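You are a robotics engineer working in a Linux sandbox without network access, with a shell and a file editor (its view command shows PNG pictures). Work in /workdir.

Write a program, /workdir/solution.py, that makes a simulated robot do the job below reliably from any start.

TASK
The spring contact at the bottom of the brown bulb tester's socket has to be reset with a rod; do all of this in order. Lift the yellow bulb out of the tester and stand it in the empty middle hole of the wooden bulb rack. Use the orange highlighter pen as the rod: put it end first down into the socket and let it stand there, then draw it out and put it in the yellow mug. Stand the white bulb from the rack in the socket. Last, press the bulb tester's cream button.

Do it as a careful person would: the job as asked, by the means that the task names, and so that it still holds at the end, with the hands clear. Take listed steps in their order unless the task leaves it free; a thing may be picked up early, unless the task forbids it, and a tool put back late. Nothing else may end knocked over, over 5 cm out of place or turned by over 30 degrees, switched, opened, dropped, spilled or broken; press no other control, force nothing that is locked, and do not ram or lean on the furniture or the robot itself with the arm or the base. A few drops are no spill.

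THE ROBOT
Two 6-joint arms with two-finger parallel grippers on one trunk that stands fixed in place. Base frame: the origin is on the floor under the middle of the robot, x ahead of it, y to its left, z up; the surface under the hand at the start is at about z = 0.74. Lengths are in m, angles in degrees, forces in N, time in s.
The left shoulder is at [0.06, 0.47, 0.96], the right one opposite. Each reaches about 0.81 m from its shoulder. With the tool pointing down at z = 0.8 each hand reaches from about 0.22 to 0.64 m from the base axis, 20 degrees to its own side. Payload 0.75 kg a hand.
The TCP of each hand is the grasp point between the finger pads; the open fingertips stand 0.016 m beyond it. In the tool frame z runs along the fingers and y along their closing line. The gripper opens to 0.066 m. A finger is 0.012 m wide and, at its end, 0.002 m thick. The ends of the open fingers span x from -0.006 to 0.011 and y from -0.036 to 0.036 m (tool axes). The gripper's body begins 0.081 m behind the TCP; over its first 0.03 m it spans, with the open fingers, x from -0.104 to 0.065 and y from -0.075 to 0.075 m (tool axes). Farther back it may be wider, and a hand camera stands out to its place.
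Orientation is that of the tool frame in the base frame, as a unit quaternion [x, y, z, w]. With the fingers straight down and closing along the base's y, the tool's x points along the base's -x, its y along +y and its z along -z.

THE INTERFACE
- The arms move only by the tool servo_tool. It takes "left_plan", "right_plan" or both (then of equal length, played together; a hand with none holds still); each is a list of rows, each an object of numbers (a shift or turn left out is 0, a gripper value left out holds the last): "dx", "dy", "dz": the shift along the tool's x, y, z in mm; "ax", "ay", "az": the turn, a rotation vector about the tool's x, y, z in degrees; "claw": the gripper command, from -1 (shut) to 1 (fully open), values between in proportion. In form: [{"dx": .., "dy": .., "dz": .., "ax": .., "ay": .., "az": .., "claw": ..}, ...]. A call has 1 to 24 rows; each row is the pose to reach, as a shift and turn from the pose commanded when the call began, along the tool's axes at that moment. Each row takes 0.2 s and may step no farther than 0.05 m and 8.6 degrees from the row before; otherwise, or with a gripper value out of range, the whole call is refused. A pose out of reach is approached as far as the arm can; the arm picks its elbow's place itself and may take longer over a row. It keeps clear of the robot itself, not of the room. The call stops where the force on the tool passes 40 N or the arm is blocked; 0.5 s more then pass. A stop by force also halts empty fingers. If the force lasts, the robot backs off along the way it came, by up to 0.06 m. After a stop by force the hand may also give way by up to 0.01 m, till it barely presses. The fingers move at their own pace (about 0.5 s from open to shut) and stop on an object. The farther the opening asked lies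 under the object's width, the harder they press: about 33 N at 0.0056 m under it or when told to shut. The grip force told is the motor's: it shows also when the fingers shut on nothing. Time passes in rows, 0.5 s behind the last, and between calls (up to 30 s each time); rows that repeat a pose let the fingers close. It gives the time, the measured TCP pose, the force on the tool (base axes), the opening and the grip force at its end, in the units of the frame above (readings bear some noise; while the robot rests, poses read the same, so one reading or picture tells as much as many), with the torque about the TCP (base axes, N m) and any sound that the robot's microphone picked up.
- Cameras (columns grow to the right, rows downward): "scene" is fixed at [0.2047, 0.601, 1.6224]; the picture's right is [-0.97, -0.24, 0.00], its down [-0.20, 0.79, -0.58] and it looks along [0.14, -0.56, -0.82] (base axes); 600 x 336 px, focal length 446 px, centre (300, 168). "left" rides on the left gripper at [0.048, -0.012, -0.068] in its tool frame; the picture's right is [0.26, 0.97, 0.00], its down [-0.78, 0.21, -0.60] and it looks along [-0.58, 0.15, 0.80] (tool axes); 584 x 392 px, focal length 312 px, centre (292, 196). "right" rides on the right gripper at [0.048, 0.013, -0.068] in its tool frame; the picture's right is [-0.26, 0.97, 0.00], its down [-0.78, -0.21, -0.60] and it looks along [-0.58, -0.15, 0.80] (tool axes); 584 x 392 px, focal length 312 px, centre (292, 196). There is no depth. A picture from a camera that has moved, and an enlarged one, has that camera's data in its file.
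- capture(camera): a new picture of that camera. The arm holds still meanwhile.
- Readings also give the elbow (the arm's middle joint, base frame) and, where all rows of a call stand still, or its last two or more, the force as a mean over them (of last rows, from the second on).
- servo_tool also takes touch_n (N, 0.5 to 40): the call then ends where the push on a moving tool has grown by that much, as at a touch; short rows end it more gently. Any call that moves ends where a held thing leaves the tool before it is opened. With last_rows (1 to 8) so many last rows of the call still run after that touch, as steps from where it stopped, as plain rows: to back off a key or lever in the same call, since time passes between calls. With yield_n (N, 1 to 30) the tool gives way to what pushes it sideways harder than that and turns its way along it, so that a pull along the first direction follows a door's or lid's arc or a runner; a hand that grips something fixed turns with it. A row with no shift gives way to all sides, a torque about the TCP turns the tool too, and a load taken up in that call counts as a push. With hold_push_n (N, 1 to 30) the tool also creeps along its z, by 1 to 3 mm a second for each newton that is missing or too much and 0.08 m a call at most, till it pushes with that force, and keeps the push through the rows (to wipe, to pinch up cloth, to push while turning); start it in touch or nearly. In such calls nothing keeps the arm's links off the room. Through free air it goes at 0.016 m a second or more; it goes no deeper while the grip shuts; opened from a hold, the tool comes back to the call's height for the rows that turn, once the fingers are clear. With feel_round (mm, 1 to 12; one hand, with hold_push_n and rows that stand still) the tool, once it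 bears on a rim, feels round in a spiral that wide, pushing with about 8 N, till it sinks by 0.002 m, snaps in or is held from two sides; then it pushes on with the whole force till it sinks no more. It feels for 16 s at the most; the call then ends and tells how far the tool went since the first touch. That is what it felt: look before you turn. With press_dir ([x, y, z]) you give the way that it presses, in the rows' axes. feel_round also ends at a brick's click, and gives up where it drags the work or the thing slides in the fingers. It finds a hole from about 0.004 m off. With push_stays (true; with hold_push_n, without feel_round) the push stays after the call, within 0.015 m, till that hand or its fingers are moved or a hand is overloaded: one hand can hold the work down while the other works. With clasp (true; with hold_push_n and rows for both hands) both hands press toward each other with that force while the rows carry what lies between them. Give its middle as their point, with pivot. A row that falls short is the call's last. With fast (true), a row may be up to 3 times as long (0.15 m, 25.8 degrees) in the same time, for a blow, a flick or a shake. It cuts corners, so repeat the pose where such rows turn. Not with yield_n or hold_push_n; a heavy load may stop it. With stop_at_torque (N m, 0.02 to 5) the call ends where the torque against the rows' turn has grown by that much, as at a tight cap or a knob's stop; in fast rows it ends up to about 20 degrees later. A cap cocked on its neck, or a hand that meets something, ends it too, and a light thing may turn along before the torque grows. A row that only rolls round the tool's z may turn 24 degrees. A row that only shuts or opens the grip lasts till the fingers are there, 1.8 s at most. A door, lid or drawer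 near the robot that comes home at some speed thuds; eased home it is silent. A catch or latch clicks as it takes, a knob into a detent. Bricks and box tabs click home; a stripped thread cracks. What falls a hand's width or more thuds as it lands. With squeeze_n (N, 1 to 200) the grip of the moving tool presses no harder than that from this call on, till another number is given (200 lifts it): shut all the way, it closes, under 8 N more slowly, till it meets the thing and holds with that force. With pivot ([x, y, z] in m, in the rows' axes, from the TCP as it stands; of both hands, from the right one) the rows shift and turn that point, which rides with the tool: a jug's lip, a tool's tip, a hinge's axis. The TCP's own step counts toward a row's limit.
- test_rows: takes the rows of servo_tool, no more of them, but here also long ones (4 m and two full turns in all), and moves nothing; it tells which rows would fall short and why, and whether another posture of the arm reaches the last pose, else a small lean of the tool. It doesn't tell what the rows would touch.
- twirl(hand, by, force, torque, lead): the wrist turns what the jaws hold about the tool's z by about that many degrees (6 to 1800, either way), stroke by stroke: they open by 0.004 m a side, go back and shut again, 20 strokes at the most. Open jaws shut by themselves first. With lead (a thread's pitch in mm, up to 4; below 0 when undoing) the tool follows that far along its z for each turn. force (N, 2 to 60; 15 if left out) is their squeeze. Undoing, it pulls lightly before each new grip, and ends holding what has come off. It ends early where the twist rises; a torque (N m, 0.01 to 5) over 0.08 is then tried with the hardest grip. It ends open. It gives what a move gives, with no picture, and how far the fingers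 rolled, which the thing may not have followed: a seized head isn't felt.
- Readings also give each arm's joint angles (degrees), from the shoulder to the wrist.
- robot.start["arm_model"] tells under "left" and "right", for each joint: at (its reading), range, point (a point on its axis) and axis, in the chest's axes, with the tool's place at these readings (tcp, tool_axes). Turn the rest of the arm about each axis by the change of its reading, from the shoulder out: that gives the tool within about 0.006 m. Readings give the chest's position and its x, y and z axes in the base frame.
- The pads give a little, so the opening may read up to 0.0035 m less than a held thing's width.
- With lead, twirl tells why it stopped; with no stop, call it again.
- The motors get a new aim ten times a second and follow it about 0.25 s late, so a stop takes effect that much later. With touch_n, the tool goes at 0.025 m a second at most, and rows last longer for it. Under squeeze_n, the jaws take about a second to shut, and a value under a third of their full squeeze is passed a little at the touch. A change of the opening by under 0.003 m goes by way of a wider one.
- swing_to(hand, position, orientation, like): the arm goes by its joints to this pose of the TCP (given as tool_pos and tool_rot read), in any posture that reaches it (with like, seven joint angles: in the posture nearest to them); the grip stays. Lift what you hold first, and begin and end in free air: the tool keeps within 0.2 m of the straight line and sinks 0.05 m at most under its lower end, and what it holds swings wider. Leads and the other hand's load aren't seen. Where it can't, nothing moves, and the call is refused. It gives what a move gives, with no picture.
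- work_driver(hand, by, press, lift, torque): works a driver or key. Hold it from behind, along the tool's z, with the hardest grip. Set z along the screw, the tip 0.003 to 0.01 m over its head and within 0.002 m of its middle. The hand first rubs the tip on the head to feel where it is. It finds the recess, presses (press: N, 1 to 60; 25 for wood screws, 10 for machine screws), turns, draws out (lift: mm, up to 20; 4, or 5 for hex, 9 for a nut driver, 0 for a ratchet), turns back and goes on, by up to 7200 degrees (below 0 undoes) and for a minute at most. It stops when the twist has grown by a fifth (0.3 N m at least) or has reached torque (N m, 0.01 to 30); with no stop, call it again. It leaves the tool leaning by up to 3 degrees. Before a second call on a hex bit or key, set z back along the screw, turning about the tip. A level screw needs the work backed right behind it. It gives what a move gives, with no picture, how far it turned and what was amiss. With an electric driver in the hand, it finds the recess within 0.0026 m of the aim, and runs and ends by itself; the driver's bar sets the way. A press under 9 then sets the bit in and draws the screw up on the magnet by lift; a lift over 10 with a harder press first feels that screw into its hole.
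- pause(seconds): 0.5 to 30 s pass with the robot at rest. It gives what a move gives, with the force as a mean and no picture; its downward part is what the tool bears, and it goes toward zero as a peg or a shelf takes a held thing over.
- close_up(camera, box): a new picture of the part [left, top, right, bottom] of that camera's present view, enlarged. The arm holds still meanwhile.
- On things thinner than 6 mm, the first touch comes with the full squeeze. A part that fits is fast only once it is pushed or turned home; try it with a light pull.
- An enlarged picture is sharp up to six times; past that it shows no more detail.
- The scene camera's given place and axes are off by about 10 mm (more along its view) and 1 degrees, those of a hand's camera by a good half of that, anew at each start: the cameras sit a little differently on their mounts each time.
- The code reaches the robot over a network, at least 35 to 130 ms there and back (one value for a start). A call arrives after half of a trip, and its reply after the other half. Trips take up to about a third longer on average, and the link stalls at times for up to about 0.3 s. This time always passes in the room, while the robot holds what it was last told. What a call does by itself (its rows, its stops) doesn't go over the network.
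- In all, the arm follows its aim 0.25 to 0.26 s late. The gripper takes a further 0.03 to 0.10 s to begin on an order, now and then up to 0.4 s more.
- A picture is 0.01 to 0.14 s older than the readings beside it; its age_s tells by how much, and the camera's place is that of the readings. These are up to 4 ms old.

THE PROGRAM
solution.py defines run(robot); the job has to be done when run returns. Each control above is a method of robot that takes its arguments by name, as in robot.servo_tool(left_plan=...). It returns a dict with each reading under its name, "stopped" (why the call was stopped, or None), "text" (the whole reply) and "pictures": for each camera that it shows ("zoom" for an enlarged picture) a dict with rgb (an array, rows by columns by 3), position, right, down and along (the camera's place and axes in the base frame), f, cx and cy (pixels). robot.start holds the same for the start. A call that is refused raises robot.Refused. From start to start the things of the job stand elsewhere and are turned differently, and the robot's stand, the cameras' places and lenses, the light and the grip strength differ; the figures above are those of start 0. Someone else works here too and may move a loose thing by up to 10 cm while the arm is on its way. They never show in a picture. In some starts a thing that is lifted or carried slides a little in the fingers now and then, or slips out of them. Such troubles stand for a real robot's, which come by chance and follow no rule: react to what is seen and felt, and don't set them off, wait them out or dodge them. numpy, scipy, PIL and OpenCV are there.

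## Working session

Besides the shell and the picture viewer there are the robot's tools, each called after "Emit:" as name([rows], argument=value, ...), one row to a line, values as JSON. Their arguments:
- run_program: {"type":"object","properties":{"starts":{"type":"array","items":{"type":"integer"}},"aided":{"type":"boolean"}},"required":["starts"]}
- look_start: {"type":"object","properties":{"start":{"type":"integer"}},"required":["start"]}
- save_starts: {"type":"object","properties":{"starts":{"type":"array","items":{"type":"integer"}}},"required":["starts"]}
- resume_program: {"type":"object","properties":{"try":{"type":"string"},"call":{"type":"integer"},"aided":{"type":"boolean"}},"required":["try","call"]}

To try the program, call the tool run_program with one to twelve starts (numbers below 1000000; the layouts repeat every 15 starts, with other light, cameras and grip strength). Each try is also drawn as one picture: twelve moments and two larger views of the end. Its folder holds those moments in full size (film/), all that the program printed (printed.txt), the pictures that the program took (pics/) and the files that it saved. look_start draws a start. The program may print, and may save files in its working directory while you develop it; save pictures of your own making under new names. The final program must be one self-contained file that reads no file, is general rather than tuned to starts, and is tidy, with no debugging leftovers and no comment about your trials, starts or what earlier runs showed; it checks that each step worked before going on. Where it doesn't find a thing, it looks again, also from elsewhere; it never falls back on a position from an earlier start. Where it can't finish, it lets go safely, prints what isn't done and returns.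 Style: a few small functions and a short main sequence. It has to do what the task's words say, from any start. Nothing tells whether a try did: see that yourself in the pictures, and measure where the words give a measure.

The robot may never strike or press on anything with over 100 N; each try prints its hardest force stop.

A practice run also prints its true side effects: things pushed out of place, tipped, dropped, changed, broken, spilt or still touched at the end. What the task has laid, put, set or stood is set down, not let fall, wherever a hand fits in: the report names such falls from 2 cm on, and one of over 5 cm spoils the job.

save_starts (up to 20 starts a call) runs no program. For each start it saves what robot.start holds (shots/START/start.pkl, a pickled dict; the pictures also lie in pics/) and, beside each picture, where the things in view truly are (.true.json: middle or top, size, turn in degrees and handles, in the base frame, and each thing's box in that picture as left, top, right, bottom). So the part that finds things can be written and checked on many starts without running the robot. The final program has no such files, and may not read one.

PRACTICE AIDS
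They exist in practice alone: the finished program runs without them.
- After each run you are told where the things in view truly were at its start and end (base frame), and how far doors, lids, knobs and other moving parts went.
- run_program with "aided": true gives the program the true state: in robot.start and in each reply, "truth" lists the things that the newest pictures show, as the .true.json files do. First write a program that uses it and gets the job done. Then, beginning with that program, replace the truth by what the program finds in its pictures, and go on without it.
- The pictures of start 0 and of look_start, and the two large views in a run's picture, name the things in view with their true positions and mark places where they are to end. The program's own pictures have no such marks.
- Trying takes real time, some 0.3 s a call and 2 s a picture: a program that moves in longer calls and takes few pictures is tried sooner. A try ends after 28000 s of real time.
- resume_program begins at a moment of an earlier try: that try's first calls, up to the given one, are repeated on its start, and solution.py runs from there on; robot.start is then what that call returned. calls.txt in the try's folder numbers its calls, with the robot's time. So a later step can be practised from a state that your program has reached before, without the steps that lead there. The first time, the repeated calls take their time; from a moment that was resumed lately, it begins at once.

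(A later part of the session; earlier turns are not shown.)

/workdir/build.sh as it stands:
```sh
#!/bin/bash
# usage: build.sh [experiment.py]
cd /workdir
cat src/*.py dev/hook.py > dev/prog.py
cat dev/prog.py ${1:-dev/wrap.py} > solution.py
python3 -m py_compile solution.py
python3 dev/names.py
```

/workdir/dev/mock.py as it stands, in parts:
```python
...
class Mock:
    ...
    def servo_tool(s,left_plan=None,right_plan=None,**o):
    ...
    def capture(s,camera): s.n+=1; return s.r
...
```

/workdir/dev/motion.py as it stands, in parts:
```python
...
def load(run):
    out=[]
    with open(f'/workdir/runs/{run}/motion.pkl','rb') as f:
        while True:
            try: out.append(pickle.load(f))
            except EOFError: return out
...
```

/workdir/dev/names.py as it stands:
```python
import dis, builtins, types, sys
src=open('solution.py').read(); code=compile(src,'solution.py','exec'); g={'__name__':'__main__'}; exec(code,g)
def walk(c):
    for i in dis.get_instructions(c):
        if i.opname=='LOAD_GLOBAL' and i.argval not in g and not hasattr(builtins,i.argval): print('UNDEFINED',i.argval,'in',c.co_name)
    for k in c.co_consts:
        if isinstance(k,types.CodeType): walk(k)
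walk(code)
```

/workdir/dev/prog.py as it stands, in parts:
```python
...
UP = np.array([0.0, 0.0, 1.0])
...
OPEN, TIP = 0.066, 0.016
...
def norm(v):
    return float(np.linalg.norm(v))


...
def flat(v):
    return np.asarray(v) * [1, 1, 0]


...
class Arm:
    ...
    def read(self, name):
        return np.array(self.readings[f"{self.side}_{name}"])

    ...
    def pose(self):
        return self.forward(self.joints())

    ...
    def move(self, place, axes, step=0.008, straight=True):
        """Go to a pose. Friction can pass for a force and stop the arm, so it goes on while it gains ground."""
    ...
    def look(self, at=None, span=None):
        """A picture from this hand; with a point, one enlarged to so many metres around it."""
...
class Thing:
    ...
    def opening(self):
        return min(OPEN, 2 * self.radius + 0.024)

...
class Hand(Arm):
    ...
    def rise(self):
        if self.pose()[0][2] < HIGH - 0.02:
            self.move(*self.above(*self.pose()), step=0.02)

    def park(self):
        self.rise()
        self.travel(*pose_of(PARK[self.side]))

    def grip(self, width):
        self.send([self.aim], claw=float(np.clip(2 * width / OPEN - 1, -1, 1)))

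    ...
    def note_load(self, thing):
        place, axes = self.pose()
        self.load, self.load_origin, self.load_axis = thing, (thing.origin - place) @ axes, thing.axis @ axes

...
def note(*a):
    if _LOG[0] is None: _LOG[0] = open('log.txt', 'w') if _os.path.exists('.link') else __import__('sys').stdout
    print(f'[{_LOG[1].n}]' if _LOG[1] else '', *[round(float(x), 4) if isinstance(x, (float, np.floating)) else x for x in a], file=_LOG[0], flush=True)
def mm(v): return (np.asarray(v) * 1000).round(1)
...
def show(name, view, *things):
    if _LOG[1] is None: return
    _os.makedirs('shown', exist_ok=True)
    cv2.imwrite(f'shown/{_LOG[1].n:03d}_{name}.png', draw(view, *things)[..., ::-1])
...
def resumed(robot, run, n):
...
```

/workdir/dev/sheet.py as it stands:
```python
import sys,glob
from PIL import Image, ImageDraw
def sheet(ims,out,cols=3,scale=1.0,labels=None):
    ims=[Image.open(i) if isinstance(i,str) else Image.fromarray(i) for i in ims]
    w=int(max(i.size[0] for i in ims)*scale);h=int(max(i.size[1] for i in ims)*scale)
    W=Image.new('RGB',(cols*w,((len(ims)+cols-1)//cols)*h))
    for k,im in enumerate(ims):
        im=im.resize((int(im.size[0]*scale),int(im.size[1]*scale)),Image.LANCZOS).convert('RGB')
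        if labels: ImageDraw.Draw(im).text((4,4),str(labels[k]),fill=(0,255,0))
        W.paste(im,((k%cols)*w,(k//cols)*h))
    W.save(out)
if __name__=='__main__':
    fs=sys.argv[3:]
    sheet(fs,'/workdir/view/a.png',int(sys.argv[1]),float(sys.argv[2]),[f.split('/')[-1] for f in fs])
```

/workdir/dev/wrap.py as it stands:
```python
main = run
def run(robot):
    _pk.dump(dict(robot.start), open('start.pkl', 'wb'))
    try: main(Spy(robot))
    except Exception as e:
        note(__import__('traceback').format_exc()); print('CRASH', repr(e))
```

View /workdir/runs/025_start134/film.png

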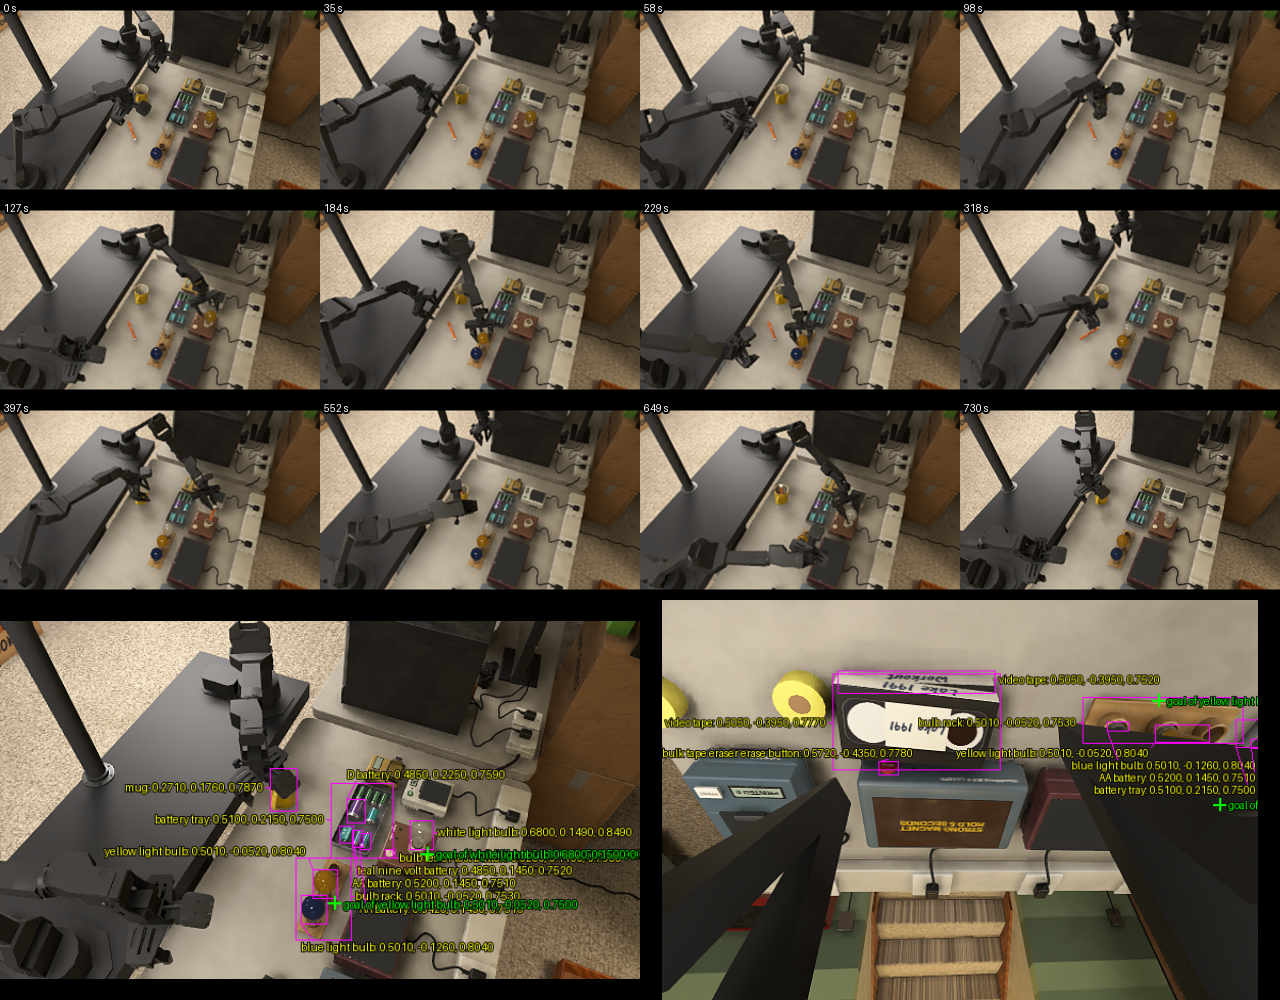

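```bash
cd /workdir; grep -n "RESTS" runs/025_start134/log.txt; ls runs/025_start134/pics | tail -32 | tr '\n' ' '; ls runs/025_start130/film; sed -n '196,204p' runs/025_start130/calls.txt; cd runs/025_start130; python3 ../../dev/sheet.py 2 1 shown/197_highlighter0.png shown/197_highlighter1.png shown/208_highlighter0.png shown/208_highlighter1.png
```

```text
48:[152] RESTS yellow bulb rack's middle hole True True
92:[257] RESTS highlighter socket True True
119:[305] RESTS highlighter mug True True
152:[368] RESTS white bulb socket True True
339_zoom.json 339_zoom.png 351_right.json 351_right.png 358_left.json 358_left.png 362_left.json 362_left.png 370_zoom.json 370_zoom.png 374_zoom.json 374_zoom.png 383_zoom.json 383_zoom.png 386_zoom.json 386_zoom.png 393_zoom.json 393_zoom.png 396_zoom.json 396_zoom.png 402_zoom.json 402_zoom.png 405_zoom.json 405_zoom.png 414_zoom.json 414_zoom.png 418_zoom.json 418_zoom.png 424_left.json 424_left.png 427_left.json 427_left.png 00_0s.png
01_25s.png
02_40s.png
03_69s.png
04_95s.png
05_118s.png
06_151s.png
07_183s.png
08_226s.png
09_286s.png
10_336s.png
11_397s.png
196 336.9 s pause
197 336.9 s close_up
198 338.1 s servo_tool
199 341.1 s servo_tool
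200 343.1 s servo_tool
201 347.5 s servo_tool
202 348.4 s servo_tool
203 349.8 s servo_tool
204 350.9 s pause
```

View /workdir/view/a.png

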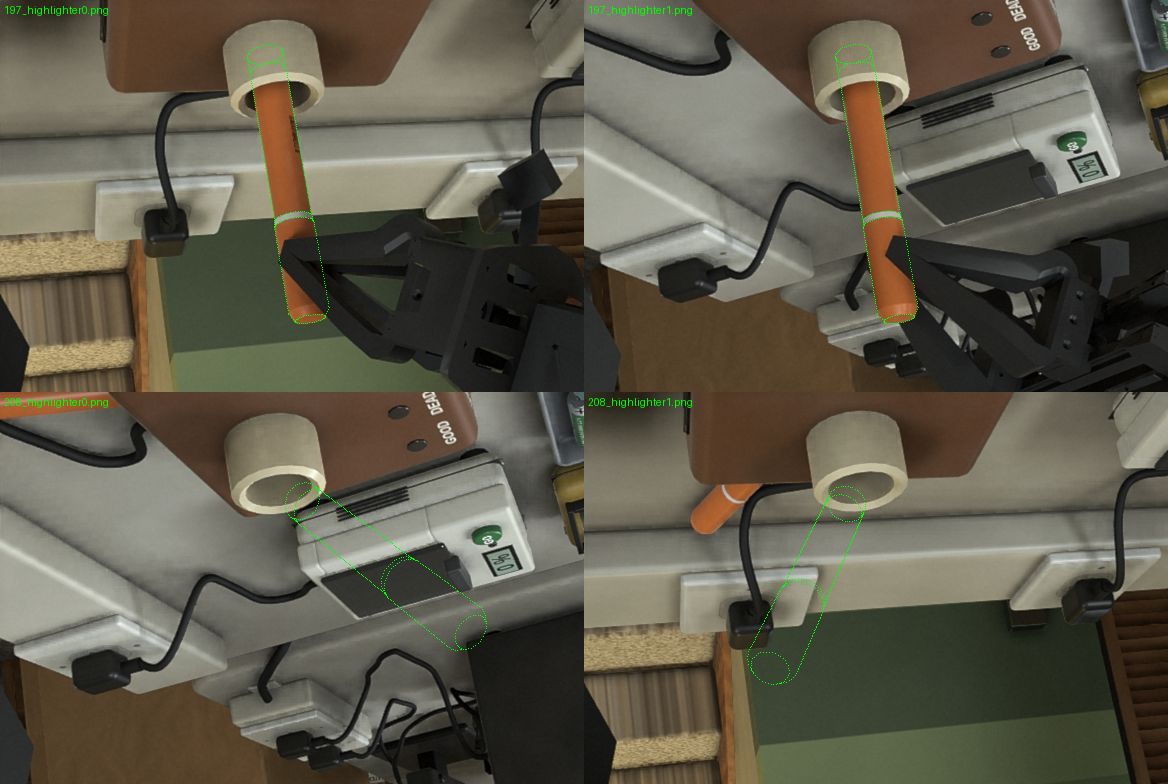

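```bash
cd /workdir; cat > dev/t50.py <<'EOF'
import glob,re,pickle,sys
for f in sorted(glob.glob('/workdir/runs/02[345]_*/log.txt')):
    L=open(f).read().split('\n'); d=f[:-8]
    for i,l in enumerate(L):
        if 'RESTS highlighter socket' in l:
            w=[k for k in L[:i] if 'watch' in k][-2:]
            g=[k for k in L[:i] if 'GRIP' in k][-1]
            c=[k for k in L[:i] if 'carry' in k][-1]
            n=int(re.match(r'\[(\d+)',l)[1])
            st=pickle.load(open(f'{d}/state/{n-1}.pkl','rb'))
            sq=lambda s:re.sub(r' +',' ',s)
            print(d[-12:],st[1]['pen'][3],g.split()[4],sq(c.split('carry')[1]),*[sq(k.split('watch')[1].split('True')[0].split('False')[0]) for k in w])
EOF
python3 dev/t50.py; ls dev/e*.py | tail -3; tail -30 $(ls -t dev/e[0-9]*.py | head -1)
```

```text
023_start113 -1 (78,  [ 0.7 -1.5 3.1]  [ 0.8 -1.2 -22.7] 0.3879 true None [-0.8 0.4 1.5]  [ 0.4 -1. -23.1] 0.4976 true None [-0.7 1.3 0. ]
023_start115 -1 (60,  [ 0.8 -0.2 4. ]  [ 0.5 -0.1 -22.8] 0.1838 true None [ 2.5 -0.7 -0.7]  [ -0.2 -0.2 -22.5] 0.1454 true None [-2.9 0. 0.1]
023_start116 1 (78,  [ 0.5 -1.2 3.7]  [ 1.7 0.1 -22. ] 0.411 true None [-2.8 1.7 0.4]  [ 2.1 -0.1 -22.3] 1.0852 true None [-2.2 1.1 -1.2]
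023_start117 1 (84,  [ 1.7 -1.5 3.8]  [ 1.8 -1.1 -22.1] 0.4933 true None [ 1.6 -1. -0.2]  [ 2.2 -0.8 -22.4] 0.9539 true None [-2.7 0.7 -0.5]
023_start118 -1 (84,  [ 0.7 -0.6 3.2]  [ 0.3 -1. -22.8] 0.5684 true None [ 2.5 -0.4 -1.4]  [ -0.7 -1.1 -23. ] 0.3766 true None [-2.2 0.6 0.7]
023_start119 1 (84,  [ 0.9 -0.5 3.5]  [ 0.9 0.1 -22.4] 0.2855 true None [ 1.3 -0.8 -1.3]  [ 0.1 -0.3 -22.6] 0.6476 true None [0. 0.5 2.6]
023_start120 1 (66,  [ 0.8 -0.7 3.4]  [ 0.6 -0.2 -22.2] 0.4827 true None [-0.6 0.3 0.3]  [ 0.6 -0.6 -22.3] 0.5623 true None [ 0.3 -0.6 0.4]
024_start121 1 90.0  [-437.7 -222.4 -55.2]  [ 1. 0.6 -16.2] 1.3425   [ 0. 0. -23.] 0.0 
024_start121 -1 90.0  [ 0.4 -0.6 3.4]  [ 0.2 -1. -22.4] 0.4995   [ -0.1 -0.9 -22.7] 0.5533 
024_start122 -1 90.0  [-0.1 -0.6 3. ]  [ -0.2 -0.9 -22.8] 0.2068   [ -0.7 -1. -22.8] 0.0733 
024_start123 -1 90.0  [1.7 0.1 2.8]  [ 1.3 -0.2 -22.8] 0.4494   [ 0.4 -0.1 -22.9] 0.4227 
024_start124 -1 84.0  [ 0.6 -0.1 3. ]  [ 1.1 -1.4 -20.5] 0.2835   [ -0.2 -1.7 -23. ] 0.4072 
024_start125 -1 84.0  [ 0.8 -0. 3.5]  [ 0.4 0.7 -22.8] 0.2486   [ -0.7 0.4 -22.8] 0.2155 
024_start126 1 90.0  [2. 0.3 3.2]  [ 3.1 0.8 -22.1] 0.6874   [ 3.2 0.9 -22.4] 0.7394 
024_start128 -1 78.0  [-0.2 -1.4 3.2]  [ -0.6 -1.9 -22.7] 0.7671   [ -1.4 -1.4 -23. ] 0.6707 
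024_start129 -1 90.0  [ 1.4 -1.8 3.8]  [ 0.8 -2. -22.7] 0.2826   [ 0.1 -2. -23. ] 0.1349 
025_start130 -1 60.0  [ 0.3 -1.7 3.1]  [ -0.2 -2.7 -21.9] 0.5007   [ 0. 0. -23.] 0.0 
025_start131 1 78.0  [ 0.6 -0.8 3.6]  [ 2.1 -0. -21.7] 0.5198   [ 2.2 -0.1 -22.3] 0.879 
025_start132 1 84.0  [ 0.6 -0.6 3.7]  [ 1.3 -0. -22. ] 0.2429   [ 1.7 0.2 -22.4] 1.128 
025_start133 -1 84.0  [1.4 0.6 3.1]  [ 1.3 -0.1 -22.2] 0.1873   [ 0.9 0.1 -22.7] 0.3002 
025_start134 1 84.0  [-0.1 0.2 3.9]  [ 0.5 0.6 -21.1] 0.2071   [ 0.8 0.6 -22.3] 0.9429 
025_start135 1 72.0  [ 1.1 -0.9 5.2]  [ 1.3 -1.1 -21.8] 0.5734   [ 2.4 -0.2 -22.4] 1.4563 
025_start136 -1 90.0  [1.3 0. 3.3]  [ 1.5 -0.4 -22.6] 0.641   [ 1. -0.6 -22.8] 0.1202 
025_start137 -1 90.0  [ 0.4 -0.1 3.5]  [ 1.2 -0.7 -20.9] 0.3621   [ 1. -1. -22.9] 0.2779 
025_start138 -1 90.0  [ 0.5 -0.2 3.1]  [ 0.4 -0.6 -22.3] 0.3525   [ -0.5 -0.9 -23. ] 0.6651 
025_start139 -1 90.0  [1.7 0.5 3.5]  [ 2.2 1. -22.1] 0.3126   [ 1.7 0.7 -22.6] 0.2732 
025_start140 1 90.0  [1.6 1.1 3.6]  [ 1.9 1.1 -22.2] 0.5484   [ 2.1 1.4 -22.3] 1.0046 
025_start141 -1 90.0  [ 0.3 -0.8 3.5]  [ 0.7 -0.4 -22.5] 0.5577   [ 0. -0.6 -22.7] 0.2096 
dev/e9.py
dev/edit.py
dev/ev.py
def run(robot):
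    robot, b = resumed(robot, '020_start106', 309); arm = b.left; button = b.button
    axes = best_axes(arm, button, tool(0, 40), UP, b.others(button))[1]
    b.approach(arm, button, axes); touch = button.origin - TIP * axes[:, 2]; arm.grip(0)
    b.right.travel(*watch_pose(b.right, button.origin + .045 * UP, 27, 22, .43))
    for n, h, mix in [(n, h, m) for m in ((1, .6, .6), (1, .4, .3)) for h in (.006, .01) for n in (10, 5, 3)]:
        arm.move(touch + 0.015 * UP, axes); arm.move(touch + h * UP, axes); c0 = arm.readings['text'].count('click')
        arm.follow(arm.joints() + np.outer(np.linspace(0, 2.5, n), np.radians([0, mix[0], mix[1], 0, mix[2], 0])))
        c1 = arm.readings['text'].count('click'); p = mm(arm.pose()[0] - touch); f = arm.read('wrist_force')[2]
        show('down', b.right.look(button.origin + .04 * UP, .2))
        arm.move(touch + 0.03 * UP, axes); c2 = arm.readings['text'].count('click')
        show('up', b.right.look(button.origin + .04 * UP, .2))
        note('P', n, h, mix, c0, c1, c2, p, f)
```

```bash
cd /workdir; cat > dev/e50.py <<'EOF'
def run(robot):
    robot, b = resumed(robot, '025_start130', 197); arm = b.left
    mid = b.socket.origin + .045 * UP
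    def pic(tag):
        show(tag, b.right.look(mid, .17)); t = robot.T.get('highlighter')
        note(tag, mm((arm.pose()[0] - p0) @ a0), mm(arm.pose()[0] - p0), arm.read('wrist_force'), t and (t['centre'], t.get('tilt')))
    p0, a0 = arm.pose()
    note('sag', np.degrees(arm.sag), np.degrees(arm.friction))
    pic('a')
    arm.grip(b.pen.opening()); pic('b')
    place, axes = arm.pose()
    arm.move(place - 0.07 * axes[:, 2], axes); pic('c')
    arm.rise(); pic('d')
    arm.park(); pic('e')
EOF
./build.sh dev/e50.py
```

```text
(no output)
```

Emit:
resume_program(try="025_start130", call=197, aided=true)

```text
start 130: the program ran to its end; ended at 353 s after 14 calls; force stops 0; side effects: none; picture: runs/026_start130/film.png
truly, at the start (base frame, m): yellow light bulb middle [0.68, 0.15, 0.849], turned -90.0 degrees; bulb rack middle cup top [0.5, -0.05, 0.75], turned -90.0 degrees; highlighter middle [0.37, -0.09, 0.748], turned 167.0 degrees; bulb tester socket top [0.68, 0.15, 0.795], turned -90.0 degrees; mug middle [0.282, 0.224, 0.787], turned -169.0 degrees; white light bulb middle [0.5, 0.025, 0.804], turned -90.0 degrees; bulb tester test button middle [0.62, 0.11, 0.793], slid to -0.0 (shut 0.0, open 0.003); blue light bulb middle [0.5, -0.125, 0.804], turned -90.0 degrees; bulb rack middle [0.5, -0.05, 0.753], turned -90.0 degrees; D battery middle [0.485, 0.225, 0.759], turned -90.0 degrees; teal nine volt battery middle [0.485, 0.145, 0.752], turned -90.0 degrees; tape rewinder lid middle [0.654, -0.09, 0.811], turned to -0.0 degrees (shut 0.0, open 100.0); AA battery middle [0.52, 0.145, 0.751], turned -90.0 degrees; rechargeable AA battery middle [0.475, 0.295, 0.751], turned -90.0 degrees; battery tray middle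 [0.51, 0.215, 0.75], turned -90.0 degrees; C battery middle [0.535, 0.225, 0.756], turned -90.0 degrees
truly, at the end (base frame, m): yellow light bulb middle [0.501, -0.051, 0.804], turned -113.0 degrees; bulb rack middle cup top [0.501, -0.051, 0.75], turned -90.0 degrees; highlighter middle [0.679, 0.147, 0.856], turned -44.0 degrees; bulb tester socket top [0.68, 0.15, 0.795], turned -90.0 degrees; mug middle [0.282, 0.224, 0.787], turned -169.0 degrees; white light bulb middle [0.501, 0.024, 0.804], turned -90.0 degrees; bulb tester test button middle [0.62, 0.11, 0.793], slid to -0.0 (shut 0.0, open 0.003); blue light bulb middle [0.501, -0.126, 0.804], turned -90.0 degrees; tape rewinder lid middle [0.654, -0.09, 0.811], turned to -0.0 degrees (shut 0.0, open 100.0); tape rewinder middle [0.655, -0.09, 0.774], turned -90.0 degrees; bulb rack middle [0.501, -0.051, 0.753], turned -90.0 degrees; tape rewinder cord middle [0.797, -0.091, 0.759]; battery tester test button middle [0.487, 0.372, 0.771], slid to -0.0 (shut 0.0, open 0.003); rechargeable AA battery middle [0.475, 0.295, 0.751], turned -90.0 degrees; battery tester plus contact middle [0.543, 0.367, 0.78], slid to -0.0 (shut 0.0, open 0.001); battery tester sliding contact middle [0.543, 0.438, 0.783], slid to 0.0 (shut 0.0, open 0.02)
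truly, parts that move: bulb tester test button slides from 0 (shut) to 3 (open) mm: -0 at the start, -0 to -0 on the way, -0 at the end; tape rewinder lid turns from 0 (shut) to 100 (open) degrees: -0 at the start, -0 to -0 on the way, -0 at the end; battery tester test button slides from 0 (shut) to 3 (open) mm: -0 at the start, -0 to -0 on the way, -0 at the end; battery tester plus contact slides from 0 (shut) to 1 (open) mm: -0 at the start, -0 to -0 on the way, -0 at the end; battery tester sliding contact slides from 0 (shut) to 20 (open) mm: 0 at the start, 0 to 0 on the way, 0 at the end; bulk tape eraser erase button slides from 0 (shut) to 3 (open) mm: -0 at the start, -0 to -0 on the way, -0 at the end; battery charger start button slides from 0 (shut) to 3 (open) mm: -0 at the start, -0 to -0 on the way, -0 at the end; battery charger lid turns from 0 (shut) to 100 (open) degrees: -0 at the start, -0 to -0 on the way, -0 at the end
```

```bash
cd /workdir; d=$(ls -dt runs/* | head -1); echo $d; cat $d/log.txt | cut -c1-200; python3 dev/sheet.py 3 0.7 $d/shown/*.png
```

```text
runs/026_start130
[197] sag [-0.08   -0.9485  0.1582 -0.0718 -0.3309  0.4396] [0.1695 1.2013 0.3289 0.1122 0.2328 0.1823]
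[199] a [-0.2 -0.1  0. ] [ 0.  -0.1  0.2] [-2.8  0.2 -0.2] ([0.68, 0.148, 0.857], 90)
[200]   width 0.0408
[202] b [0.2 0.  0. ] [-0.   0.1 -0.2] [-1.   1.1 -0.2] ([0.679, 0.147, 0.856], 90)
[205] c [ -2.6   0.7 -71.4] [-39.8  46.   37.4] [-5.4  1.9 -1. ] ([0.679, 0.147, 0.856], 90)
[208] d [ -56.9    0.1 -102.5] [-39.9  46.6  99.9] [-1.4  0.  -1.7] ([0.679, 0.147, 0.856], 90)
[211] e [  41.4 -120.8 -432.2] [-353.4  215.4  178.2] [ 0.8 -1.2  1.9] ([0.679, 0.147, 0.856], 90)
```

View /workdir/view/a.png

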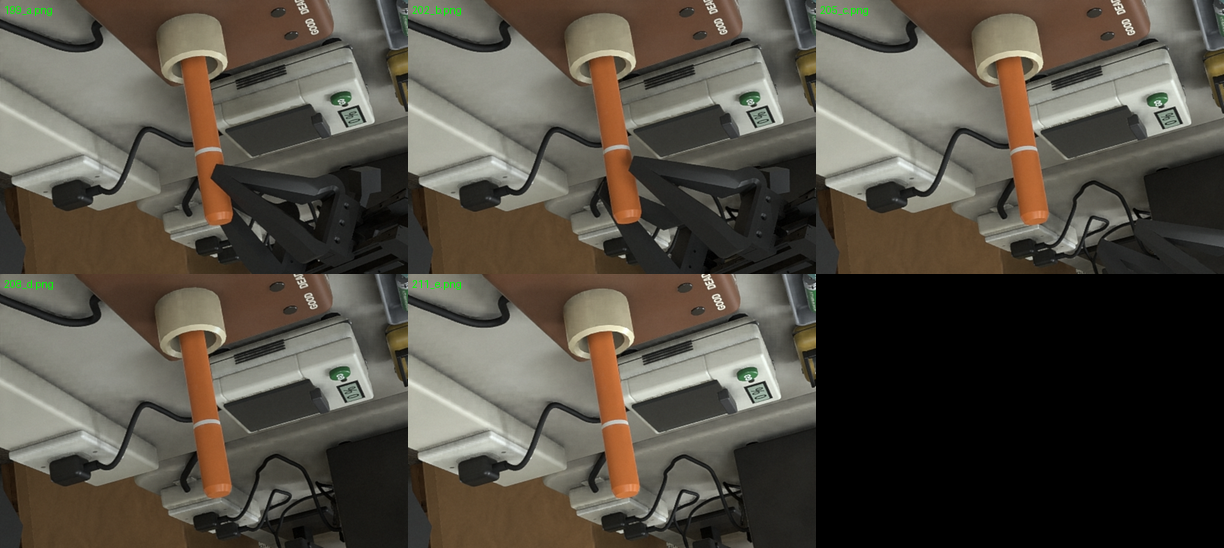

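```bash
cd /workdir; cat > dev/e51.py <<'EOF'
def run(robot):
    t = [k for k in robot.start.get('truth', []) if k['name'] == 'highlighter']
    robot, b = resumed(robot, '025_start130', 198); arm = b.left
    note('first', t and (t[0]['centre'], t[0].get('tilt')), arm.readings['t'])
    for k in range(6):
        x = robot.capture(camera='right'); t = robot.T.get('highlighter')
        note(x.get('t'), t and (t['centre'], t.get('tilt')))
EOF
./build.sh dev/e51.py; python3 - <<'EOF'
import pickle,numpy as np
np.set_printoptions(precision=2,suppress=True,linewidth=200)
f=open('/workdir/runs/025_start130/motion.pkl','rb')
while 1:
    try: n,b,rows,end,t,F,claw=pickle.load(f)
    except EOFError: break
    if 189<=n<=201: print(n,round(b[2],1),round(t,1),claw,len(rows),'aim',np.degrees(b[0]),'at',np.degrees(b[1]),'\n    row0',np.degrees(rows[0]),'last',np.degrees(rows[-1]),'end',np.degrees(end),F)
EOF
grep -E "^\[(19[7-9]|20[0-5])\]" runs/025_start130/log.txt
```

```text
189 320.3 321.6 None 4 aim [-19.24  56.57  51.64 -64.19  30.31  72.03] at [-19.24  57.53  51.59 -63.98  30.42  71.16] 
    row0 [-19.03  57.77  51.29 -64.33  30.61  72.33] last [-19.2   56.57  51.61 -64.22  30.39  72.15] end [-19.27  57.43  51.71 -64.45  30.51  72.06] [11.1 -3.2 -1.4]
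190 321.6 325.6 None 17 aim [-19.2   56.57  51.61 -64.22  30.39  72.15] at [-19.27  57.43  51.71 -64.45  30.51  72.06] 
    row0 [-19.16  57.73  52.17 -64.79  29.96  72.85] last [-19.14  57.68  52.15 -67.05  29.69  75.32] end [-19.01  58.66  52.04 -67.    30.03  75.01] [-10.2   2.2  -1.5]
191 325.6 328.5 None 12 aim [-19.14  57.68  52.15 -67.05  29.69  75.32] at [-19.01  58.66  52.04 -67.    30.03  75.01] 
    row0 [-19.26  59.04  52.55 -67.58  29.39  76.03] last [-19.16  59.18  52.73 -70.95  28.84  79.63] end [-19.14  60.02  52.42 -70.8   29.26  79.02] [-8.3  1.8 -0.2]
198 336.9 338.1 0.24242424242424243 1 aim [-19.16  59.18  52.73 -70.95  28.84  79.63] at [-19.18  59.96  52.43 -70.92  29.13  79.02] 
    row0 [-19.16  59.18  52.73 -70.95  28.84  79.63] last [-19.16  59.18  52.73 -70.95  28.84  79.63] end [-19.14  60.03  52.28 -70.52  29.34  78.98] [-1.6  0.9 -0.1]
199 338.1 341.1 None 12 aim [-19.16  59.18  52.73 -70.95  28.84  79.63] at [-19.14  60.03  52.28 -70.52  29.34  78.98] 
    row0 [-18.72  56.25  55.15 -72.26  29.26  81.48] last [-15.91  45.68  70.64 -80.14  30.47  91.66] end [-15.76  46.4   70.34 -80.4   30.95  91.46] [-2.2 -0.5 -0.3]
200 341.1 343.1 None 7 aim [-15.91  45.68  70.64 -80.14  30.47  91.66] at [-15.76  46.4   70.34 -80.4   30.95  91.46] 
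    row0 [-15.86  42.95  69.34 -76.18  31.36  87.03] last [-15.86  40.71  66.05 -64.62  33.8   73.84] end [-15.64  41.83  65.9  -65.29  34.33  74.05] [-6.1  0.1 -3.1]
201 343.1 347.5 None 19 aim [-15.86  40.71  66.05 -64.62  33.8   73.84] at [-15.64  41.83  65.9  -65.29  34.33  74.05] 
    row0 [-16.23  36.55  68.38 -61.1   37.27  69.3 ] last [-20.92  -9.18  97.51  -1.99  83.85  -2.92] end [-19.99  -9.76  97.46  -2.81  83.92  -2.01] [ 3.1 -0.8  6.5]
[197]   spot socket 1 [-1.7 -4.   0.8] 0.0 0.74
[197]   spot highlighter 2 [-0.2 -0.7  1. ] 0.4 0.57
[197] watch [ -0.2  -2.7 -21.9] 0.5007 True None 15.6
[198]   width 0.0408
[202]   width 0.0656
[205]   spot socket 1 [-1.4 -3.8  1.1] 0.0 0.84
```

Emit:
resume_program(try="025_start130", call=198, aided=true)

```text
start 130: the program ran to its end; ended at 338 s after 6 calls; force stops 0; side effects: none; picture: runs/027_start130/film.png
truly, at the start (base frame, m): yellow light bulb middle [0.68, 0.15, 0.849], turned -90.0 degrees; bulb rack middle cup top [0.5, -0.05, 0.75], turned -90.0 degrees; highlighter middle [0.37, -0.09, 0.748], turned 167.0 degrees; bulb tester socket top [0.68, 0.15, 0.795], turned -90.0 degrees; mug middle [0.282, 0.224, 0.787], turned -169.0 degrees; white light bulb middle [0.5, 0.025, 0.804], turned -90.0 degrees; bulb tester test button middle [0.62, 0.11, 0.793], slid to -0.0 (shut 0.0, open 0.003); blue light bulb middle [0.5, -0.125, 0.804], turned -90.0 degrees; bulb rack middle [0.5, -0.05, 0.753], turned -90.0 degrees; D battery middle [0.485, 0.225, 0.759], turned -90.0 degrees; teal nine volt battery middle [0.485, 0.145, 0.752], turned -90.0 degrees; tape rewinder lid middle [0.654, -0.09, 0.811], turned to -0.0 degrees (shut 0.0, open 100.0); AA battery middle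 [0.52, 0.145, 0.751], turned -90.0 degrees; rechargeable AA battery middle [0.475, 0.295, 0.751], turned -90.0 degrees; battery tray middle [0.51, 0.215, 0.75], turned -90.0 degrees; C battery middle [0.535, 0.225, 0.756], turned -90.0 degrees
truly, at the end (base frame, m): yellow light bulb middle [0.501, -0.051, 0.804], turned -113.0 degrees; highlighter middle [0.783, 0.111, 0.773], turned -30.0 degrees; bulb tester socket top [0.68, 0.15, 0.795], turned -90.0 degrees; mug middle [0.282, 0.224, 0.787], turned -169.0 degrees; white light bulb middle [0.501, 0.024, 0.804], turned -90.0 degrees; bulb tester test button middle [0.62, 0.11, 0.793], slid to -0.0 (shut 0.0, open 0.003); bulb tester middle [0.66, 0.15, 0.778], turned -90.0 degrees; bulb tester cord middle [0.797, 0.149, 0.759]; AA battery middle [0.542, 0.145, 0.751], turned -90.0 degrees; C battery middle [0.535, 0.225, 0.756], turned -90.0 degrees; battery charger start button middle [0.613, 0.326, 0.789], slid to -0.0 (shut 0.0, open 0.003); tape rewinder lid middle [0.654, -0.09, 0.811], turned to -0.0 degrees (shut 0.0, open 100.0); AA battery middle [0.52, 0.145, 0.751], turned -90.0 degrees; battery charger lid middle [0.672, 0.36, 0.79], turned to -0.0 degrees (shut 0.0, open 100.0); battery tray middle [0.51, 0.215, 0.75], turned -90.0 degrees; teal nine volt battery middle [0.485, 0.145, 0.752], turned -90.0 degrees
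truly, parts that move: bulb tester test button slides from 0 (shut) to 3 (open) mm: -0 at the start, -0 to -0 on the way, -0 at the end; tape rewinder lid turns from 0 (shut) to 100 (open) degrees: -0 at the start, -0 to -0 on the way, -0 at the end; battery charger start button slides from 0 (shut) to 3 (open) mm: -0 at the start, -0 to -0 on the way, -0 at the end; battery charger lid turns from 0 (shut) to 100 (open) degrees: -0 at the start, -0 to -0 on the way, -0 at the end
```

```bash
cd /workdir; d=$(ls -dt runs/* | head -1); echo $d; cat $d/log.txt | cut -c1-200
```

```text
runs/027_start130
[198] first ([0.704, 0.118, 0.842], 35) 338.1
[199] None ([0.708, 0.112, 0.832], 19)
[200] None ([0.717, 0.106, 0.811], 38)
[201] None ([0.735, 0.103, 0.808], 84)
[202] None ([0.757, 0.104, 0.781], 124)
[203] None ([0.769, 0.106, 0.789], 163)
[204] None ([0.779, 0.11, 0.78], 135)
```

```bash
cd /workdir; cat > dev/e52.py <<'EOF'
def run(robot):
    robot, b = resumed(robot, '025_start130', 197); arm = b.left
    def state():
        t = robot.T.get('highlighter'); return t and (t['centre'], t.get('tilt'), t['yaw'])
    for k in range(14):
        s0 = state(); w = arm.read('grip_width')
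        arm.grip(b.pen.opening()); out = [state()]
        for _ in range(2): robot.capture(camera='right'); out.append(state()[1])
        note('R', k, w, s0, out)
        if out[-1] < 80: break
        arm.grip(0); arm.note_load(b.pen)
        p, a = arm.pose()
        arm.move(p + .004 * UP, a, step=.002); arm.move(p + .0005 * UP * (k % 2), a, step=.002)
EOF
./build.sh dev/e52.py
```

```text
(no output)
```

Emit:
resume_program(try="025_start130", call=197, aided=true)

```text
start 130: the program ran to its end; ended at 414 s after 84 calls; force stops 0; side effects: none; picture: runs/028_start130/film.png
truly, at the start (base frame, m): yellow light bulb middle [0.68, 0.15, 0.849], turned -90.0 degrees; bulb rack middle cup top [0.5, -0.05, 0.75], turned -90.0 degrees; highlighter middle [0.37, -0.09, 0.748], turned 167.0 degrees; bulb tester socket top [0.68, 0.15, 0.795], turned -90.0 degrees; mug middle [0.282, 0.224, 0.787], turned -169.0 degrees; white light bulb middle [0.5, 0.025, 0.804], turned -90.0 degrees; bulb tester test button middle [0.62, 0.11, 0.793], slid to -0.0 (shut 0.0, open 0.003); blue light bulb middle [0.5, -0.125, 0.804], turned -90.0 degrees; bulb rack middle [0.5, -0.05, 0.753], turned -90.0 degrees; D battery middle [0.485, 0.225, 0.759], turned -90.0 degrees; teal nine volt battery middle [0.485, 0.145, 0.752], turned -90.0 degrees; tape rewinder lid middle [0.654, -0.09, 0.811], turned to -0.0 degrees (shut 0.0, open 100.0); AA battery middle [0.52, 0.145, 0.751], turned -90.0 degrees; rechargeable AA battery middle [0.475, 0.295, 0.751], turned -90.0 degrees; battery tray middle [0.51, 0.215, 0.75], turned -90.0 degrees; C battery middle [0.535, 0.225, 0.756], turned -90.0 degrees
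truly, at the end (base frame, m): yellow light bulb middle [0.501, -0.051, 0.804], turned -113.0 degrees; highlighter middle [0.667, 0.039, 0.748], turned -6.0 degrees; bulb tester socket top [0.68, 0.15, 0.795], turned -90.0 degrees; mug middle [0.282, 0.224, 0.787], turned -169.0 degrees; white light bulb middle [0.501, 0.024, 0.804], turned -90.0 degrees; bulb tester test button middle [0.62, 0.11, 0.793], slid to -0.0 (shut 0.0, open 0.003); bulb tester middle [0.66, 0.15, 0.778], turned -90.0 degrees; bulb tester cord middle [0.797, 0.149, 0.759]; AA battery middle [0.542, 0.145, 0.751], turned -90.0 degrees; C battery middle [0.535, 0.225, 0.756], turned -90.0 degrees; tape rewinder lid middle [0.654, -0.09, 0.811], turned to -0.0 degrees (shut 0.0, open 100.0); AA battery middle [0.52, 0.145, 0.751], turned -90.0 degrees; battery charger start button middle [0.613, 0.326, 0.789], slid to -0.0 (shut 0.0, open 0.003); battery tray middle [0.51, 0.215, 0.75], turned -90.0 degrees; teal nine volt battery middle [0.485, 0.145, 0.752], turned -90.0 degrees; battery charger lid middle [0.672, 0.36, 0.79], turned to -0.0 degrees (shut 0.0, open 100.0)
truly, parts that move: bulb tester test button slides from 0 (shut) to 3 (open) mm: -0 at the start, -0 to -0 on the way, -0 at the end; tape rewinder lid turns from 0 (shut) to 100 (open) degrees: -0 at the start, -0 to -0 on the way, -0 at the end; battery charger start button slides from 0 (shut) to 3 (open) mm: -0 at the start, -0 to -0 on the way, -0 at the end; battery charger lid turns from 0 (shut) to 100 (open) degrees: -0 at the start, -0 to -0 on the way, -0 at the end
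```

```bash
cd /workdir; d=$(ls -dt runs/* | head -1); echo $d; grep -v width $d/log.txt | cut -c1-200
```

```text
runs/028_start130
[200] R 0 0.0156 ([0.68, 0.148, 0.857], 90, 34.0) [([0.679, 0.147, 0.856], 90, -33.0), 90, 90]
[206] R 1 0.0156 ([0.679, 0.148, 0.856], 90, 26.0) [([0.675, 0.141, 0.856], 88, -114.0), 88, 88]
[212] R 2 0.0156 ([0.681, 0.146, 0.857], 88, -22.0) [([0.679, 0.146, 0.856], 89, -96.0), 89, 90]
[218] R 3 0.0156 ([0.679, 0.146, 0.856], 90, 17.0) [([0.677, 0.138, 0.856], 85, -100.0), 85, 85]
[224] R 4 0.0 ([0.667, 0.039, 0.748], 144, -6.0) [([0.667, 0.039, 0.748], 144, -6.0), 144, 144]
[230] R 5 0.0 ([0.667, 0.039, 0.748], 144, -6.0) [([0.667, 0.039, 0.748], 144, -6.0), 144, 144]
[236] R 6 0.0 ([0.667, 0.039, 0.748], 144, -6.0) [([0.667, 0.039, 0.748], 144, -6.0), 144, 144]
[242] R 7 0.0 ([0.667, 0.039, 0.748], 144, -6.0) [([0.667, 0.039, 0.748], 144, -6.0), 144, 144]
[248] R 8 0.0 ([0.667, 0.039, 0.748], 144, -6.0) [([0.667, 0.039, 0.748], 144, -6.0), 144, 144]
[254] R 9 0.0 ([0.667, 0.039, 0.748], 144, -6.0) [([0.667, 0.039, 0.748], 144, -6.0), 144, 144]
[260] R 10 0.0 ([0.667, 0.039, 0.748], 144, -6.0) [([0.667, 0.039, 0.748], 144, -6.0), 144, 144]
[266] R 11 0.0 ([0.667, 0.039, 0.748], 144, -6.0) [([0.667, 0.039, 0.748], 144, -6.0), 144, 144]
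[272] R 12 0.0 ([0.667, 0.039, 0.748], 144, -6.0) [([0.667, 0.039, 0.748], 144, -6.0), 144, 144]
[278] R 13 0.0 ([0.667, 0.039, 0.748], 144, -6.0) [([0.667, 0.039, 0.748], 144, -6.0), 144, 144]
```

```bash
cd /workdir; cat > dev/e53.py <<'EOF'
def run(robot):
    robot, b = resumed(robot, '025_start130', 197); arm = b.left
    def state():
        t = robot.T.get('highlighter'); return np.array(t['centre']), t.get('tilt')
    def claw(w): return float(np.clip(2 * w / OPEN - 1, -1, 1))
    def call(ws, **k):
        arm.readings.update(robot.servo_tool(left_plan=[dict(claw=claw(w)) for w in ws], **k))
        c, t = state(); return (mm(c - c0).astype(int).tolist(), t, float(mm(arm.read('grip_width'))), float(arm.read('grasp_force')))
    p0, a0 = arm.pose(); home = state()[0]
    for k, mode in enumerate('BC' * 8 + 'D' * 8 + 'A' * 8):
        c0, t0 = state(); w = float(arm.read('grip_width')); out = []; time0 = arm.readings['t']
        if mode == 'B': out.append(call(np.linspace(w - .005, w + .004, 12)))
        if mode == 'C': out.append(call([0, 0, 0], squeeze_n=2))
        if mode == 'D': out.append(call([w + .004]))
        out.append(call([.041]))
        note('R', k, mode, w, c0, t0, out, round(arm.readings['t'] - time0, 1))
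        c, t = state()
        if abs(t - 90) > 12: break
        p, a = arm.pose()
        if norm(flat(c - c0)) > .0015: arm.move(p + flat(c - c0), a0, step=.002)
        call([0], squeeze_n=200)
        if arm.read('grip_width') < .01: break
        p, a = arm.pose(); goal = flat(p + home - state()[0]) + p[2] * UP
        arm.move(goal + .004 * UP, a0, step=.002); arm.move(goal + .0005 * UP * (k // 2 % 2), a0, step=.002)
EOF
./build.sh dev/e53.py
```

```text
(no output)
```

Emit:
resume_program(try="025_start130", call=197, aided=true)

```text
start 130: the program ran to its end; ended at 378 s after 27 calls; force stops 0; side effects: none; picture: runs/029_start130/film.png
truly, at the start (base frame, m): yellow light bulb middle [0.68, 0.15, 0.849], turned -90.0 degrees; bulb rack middle cup top [0.5, -0.05, 0.75], turned -90.0 degrees; highlighter middle [0.37, -0.09, 0.748], turned 167.0 degrees; bulb tester socket top [0.68, 0.15, 0.795], turned -90.0 degrees; mug middle [0.282, 0.224, 0.787], turned -169.0 degrees; white light bulb middle [0.5, 0.025, 0.804], turned -90.0 degrees; bulb tester test button middle [0.62, 0.11, 0.793], slid to -0.0 (shut 0.0, open 0.003); blue light bulb middle [0.5, -0.125, 0.804], turned -90.0 degrees; bulb rack middle [0.5, -0.05, 0.753], turned -90.0 degrees; D battery middle [0.485, 0.225, 0.759], turned -90.0 degrees; teal nine volt battery middle [0.485, 0.145, 0.752], turned -90.0 degrees; tape rewinder lid middle [0.654, -0.09, 0.811], turned to -0.0 degrees (shut 0.0, open 100.0); AA battery middle [0.52, 0.145, 0.751], turned -90.0 degrees; rechargeable AA battery middle [0.475, 0.295, 0.751], turned -90.0 degrees; battery tray middle [0.51, 0.215, 0.75], turned -90.0 degrees; C battery middle [0.535, 0.225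, 0.756], turned -90.0 degrees
truly, at the end (base frame, m): yellow light bulb middle [0.501, -0.051, 0.804], turned -113.0 degrees; highlighter middle [0.677, 0.084, 0.814], turned -89.0 degrees; bulb tester socket top [0.68, 0.15, 0.795], turned -90.0 degrees; mug middle [0.282, 0.224, 0.787], turned -169.0 degrees; white light bulb middle [0.501, 0.024, 0.804], turned -90.0 degrees; bulb tester test button middle [0.62, 0.11, 0.793], slid to -0.0 (shut 0.0, open 0.003); bulb tester middle [0.66, 0.15, 0.778], turned -90.0 degrees; bulb tester cord middle [0.797, 0.149, 0.759]; AA battery middle [0.542, 0.145, 0.751], turned -90.0 degrees; tape rewinder lid middle [0.654, -0.09, 0.811], turned to -0.0 degrees (shut 0.0, open 100.0); battery charger start button middle [0.613, 0.326, 0.789], slid to -0.0 (shut 0.0, open 0.003); C battery middle [0.535, 0.225, 0.756], turned -90.0 degrees; AA battery middle [0.52, 0.145, 0.751], turned -90.0 degrees; battery charger lid middle [0.672, 0.36, 0.79], turned to -0.0 degrees (shut 0.0, open 100.0); battery tray middle [0.51, 0.215, 0.75], turned -90.0 degrees; teal nine volt battery middle [0.485, 0.145, 0.752], turned -90.0 degrees
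truly, parts that move: bulb tester test button slides from 0 (shut) to 3 (open) mm: -0 at the start, -0 to -0 on the way, -0 at the end; tape rewinder lid turns from 0 (shut) to 100 (open) degrees: -0 at the start, -0 to -0 on the way, -0 at the end; battery charger start button slides from 0 (shut) to 3 (open) mm: -0 at the start, -0 to -0 on the way, -0 at the end; battery charger lid turns from 0 (shut) to 100 (open) degrees: -0 at the start, -0 to -0 on the way, -0 at the end
```

```bash
cd /workdir; d=$(ls -dt runs/* | head -1); echo $d; grep -v width $d/log.txt | cut -c1-200
```

```text
runs/029_start130
[199] R 0 B 0.0156 [0.68  0.148 0.857] 90 [([0, -1, -1], 90, 19.8, 0.0), ([0, -1, -1], 90, 40.8, 0.1)] 4.7
[204] R 1 C 0.0156 [0.68  0.149 0.856] 90 [([1, 0, 1], 90, 16.4, 2.7), ([0, -1, 0], 90, 40.4, 0.1)] 2.2
[209] R 2 B 0.0156 [0.679 0.148 0.858] 90 [([0, 0, -2], 90, 19.8, 0.1), ([0, 0, -2], 90, 40.8, 0.0)] 4.7
[214] R 3 C 0.0156 [0.68  0.148 0.856] 89 [([0, 0, 1], 90, 16.4, 2.8), ([-1, 0, 0], 90, 40.4, 0.1)] 2.1
[219] R 4 B 0.0156 [0.681 0.148 0.856] 90 [([-1, -1, 0], 90, 19.6, 0.1), ([-1, -1, 0], 90, 40.6, 0.1)] 4.6
[224] R 5 C 0.0156 [0.681 0.147 0.857] 90 [([-1, 1, -1], 90, 16.6, 2.9), ([-3, -56, -47], 69, 40.6, 0.0)] 2.1
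```

```bash
cd /workdir; sed -i "s/'BC' \* 8 + 'D' \* 8 + 'A' \* 8/'B' * 24 + 'D' * 20 + 'A' * 10/" dev/e53.py; ./build.sh dev/e53.py
```

```text
(no output)
```

Emit:
resume_program(try="025_start130", call=197, aided=true)

```text
start 130: the program ran to its end; ended at 359 s after 12 calls; force stops 0; side effects: none; picture: runs/030_start130/film.png
truly, at the start (base frame, m): yellow light bulb middle [0.68, 0.15, 0.849], turned -90.0 degrees; bulb rack middle cup top [0.5, -0.05, 0.75], turned -90.0 degrees; highlighter middle [0.37, -0.09, 0.748], turned 167.0 degrees; bulb tester socket top [0.68, 0.15, 0.795], turned -90.0 degrees; mug middle [0.282, 0.224, 0.787], turned -169.0 degrees; white light bulb middle [0.5, 0.025, 0.804], turned -90.0 degrees; bulb tester test button middle [0.62, 0.11, 0.793], slid to -0.0 (shut 0.0, open 0.003); blue light bulb middle [0.5, -0.125, 0.804], turned -90.0 degrees; bulb rack middle [0.5, -0.05, 0.753], turned -90.0 degrees; D battery middle [0.485, 0.225, 0.759], turned -90.0 degrees; teal nine volt battery middle [0.485, 0.145, 0.752], turned -90.0 degrees; tape rewinder lid middle [0.654, -0.09, 0.811], turned to -0.0 degrees (shut 0.0, open 100.0); AA battery middle [0.52, 0.145, 0.751], turned -90.0 degrees; rechargeable AA battery middle [0.475, 0.295, 0.751], turned -90.0 degrees; battery tray middle [0.51, 0.215, 0.75], turned -90.0 degrees; C battery middle [0.535, 0.225, 0.756], turned -90.0 degrees
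truly, at the end (base frame, m): yellow light bulb middle [0.501, -0.051, 0.804], turned -113.0 degrees; highlighter middle [0.68, 0.043, 0.748], turned -2.0 degrees; bulb tester socket top [0.68, 0.15, 0.795], turned -90.0 degrees; mug middle [0.282, 0.224, 0.787], turned -169.0 degrees; white light bulb middle [0.501, 0.024, 0.804], turned -90.0 degrees; bulb tester test button middle [0.62, 0.11, 0.793], slid to -0.0 (shut 0.0, open 0.003); bulb tester middle [0.66, 0.15, 0.778], turned -90.0 degrees; bulb tester cord middle [0.797, 0.149, 0.759]; AA battery middle [0.542, 0.145, 0.751], turned -90.0 degrees; C battery middle [0.535, 0.225, 0.756], turned -90.0 degrees; battery charger start button middle [0.613, 0.326, 0.789], slid to -0.0 (shut 0.0, open 0.003); tape rewinder lid middle [0.654, -0.09, 0.811], turned to -0.0 degrees (shut 0.0, open 100.0); AA battery middle [0.52, 0.145, 0.751], turned -90.0 degrees; battery charger lid middle [0.672, 0.36, 0.79], turned to -0.0 degrees (shut 0.0, open 100.0); battery tray middle [0.51, 0.215, 0.75], turned -90.0 degrees; teal nine volt battery middle [0.485, 0.145, 0.752], turned -90.0 degrees
truly, parts that move: bulb tester test button slides from 0 (shut) to 3 (open) mm: -0 at the start, -0 to -0 on the way, -0 at the end; tape rewinder lid turns from 0 (shut) to 100 (open) degrees: -0 at the start, -0 to -0 on the way, -0 at the end; battery charger start button slides from 0 (shut) to 3 (open) mm: -0 at the start, -0 to -0 on the way, -0 at the end; battery charger lid turns from 0 (shut) to 100 (open) degrees: -0 at the start, -0 to -0 on the way, -0 at the end
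```

```bash
cd /workdir; d=$(ls -dt runs/* | head -1); echo $d; grep -v width $d/log.txt | cut -d' ' -f3- | sed -E 's/ +/ /g; s/, /,/g' | cut -c1-200
```

```text
runs/030_start130
0 B 0.0156 [0.68 0.148 0.857] 90 [([0,0,-1],90,19.8,0.0),([0,0,-1],90,40.8,0.1)] 4.4
1 B 0.0156 [0.68 0.148 0.856] 89 [([-1,0,0],90,19.6,0.0),([-1,0,0],90,40.8,0.0)] 4.6
2 B 0.0156 [0.681 0.147 0.857] 90 [([-1,-104,-109],54,19.4,0.1),([-1,-104,-109],54,41.4,0.1)] 4.7
```

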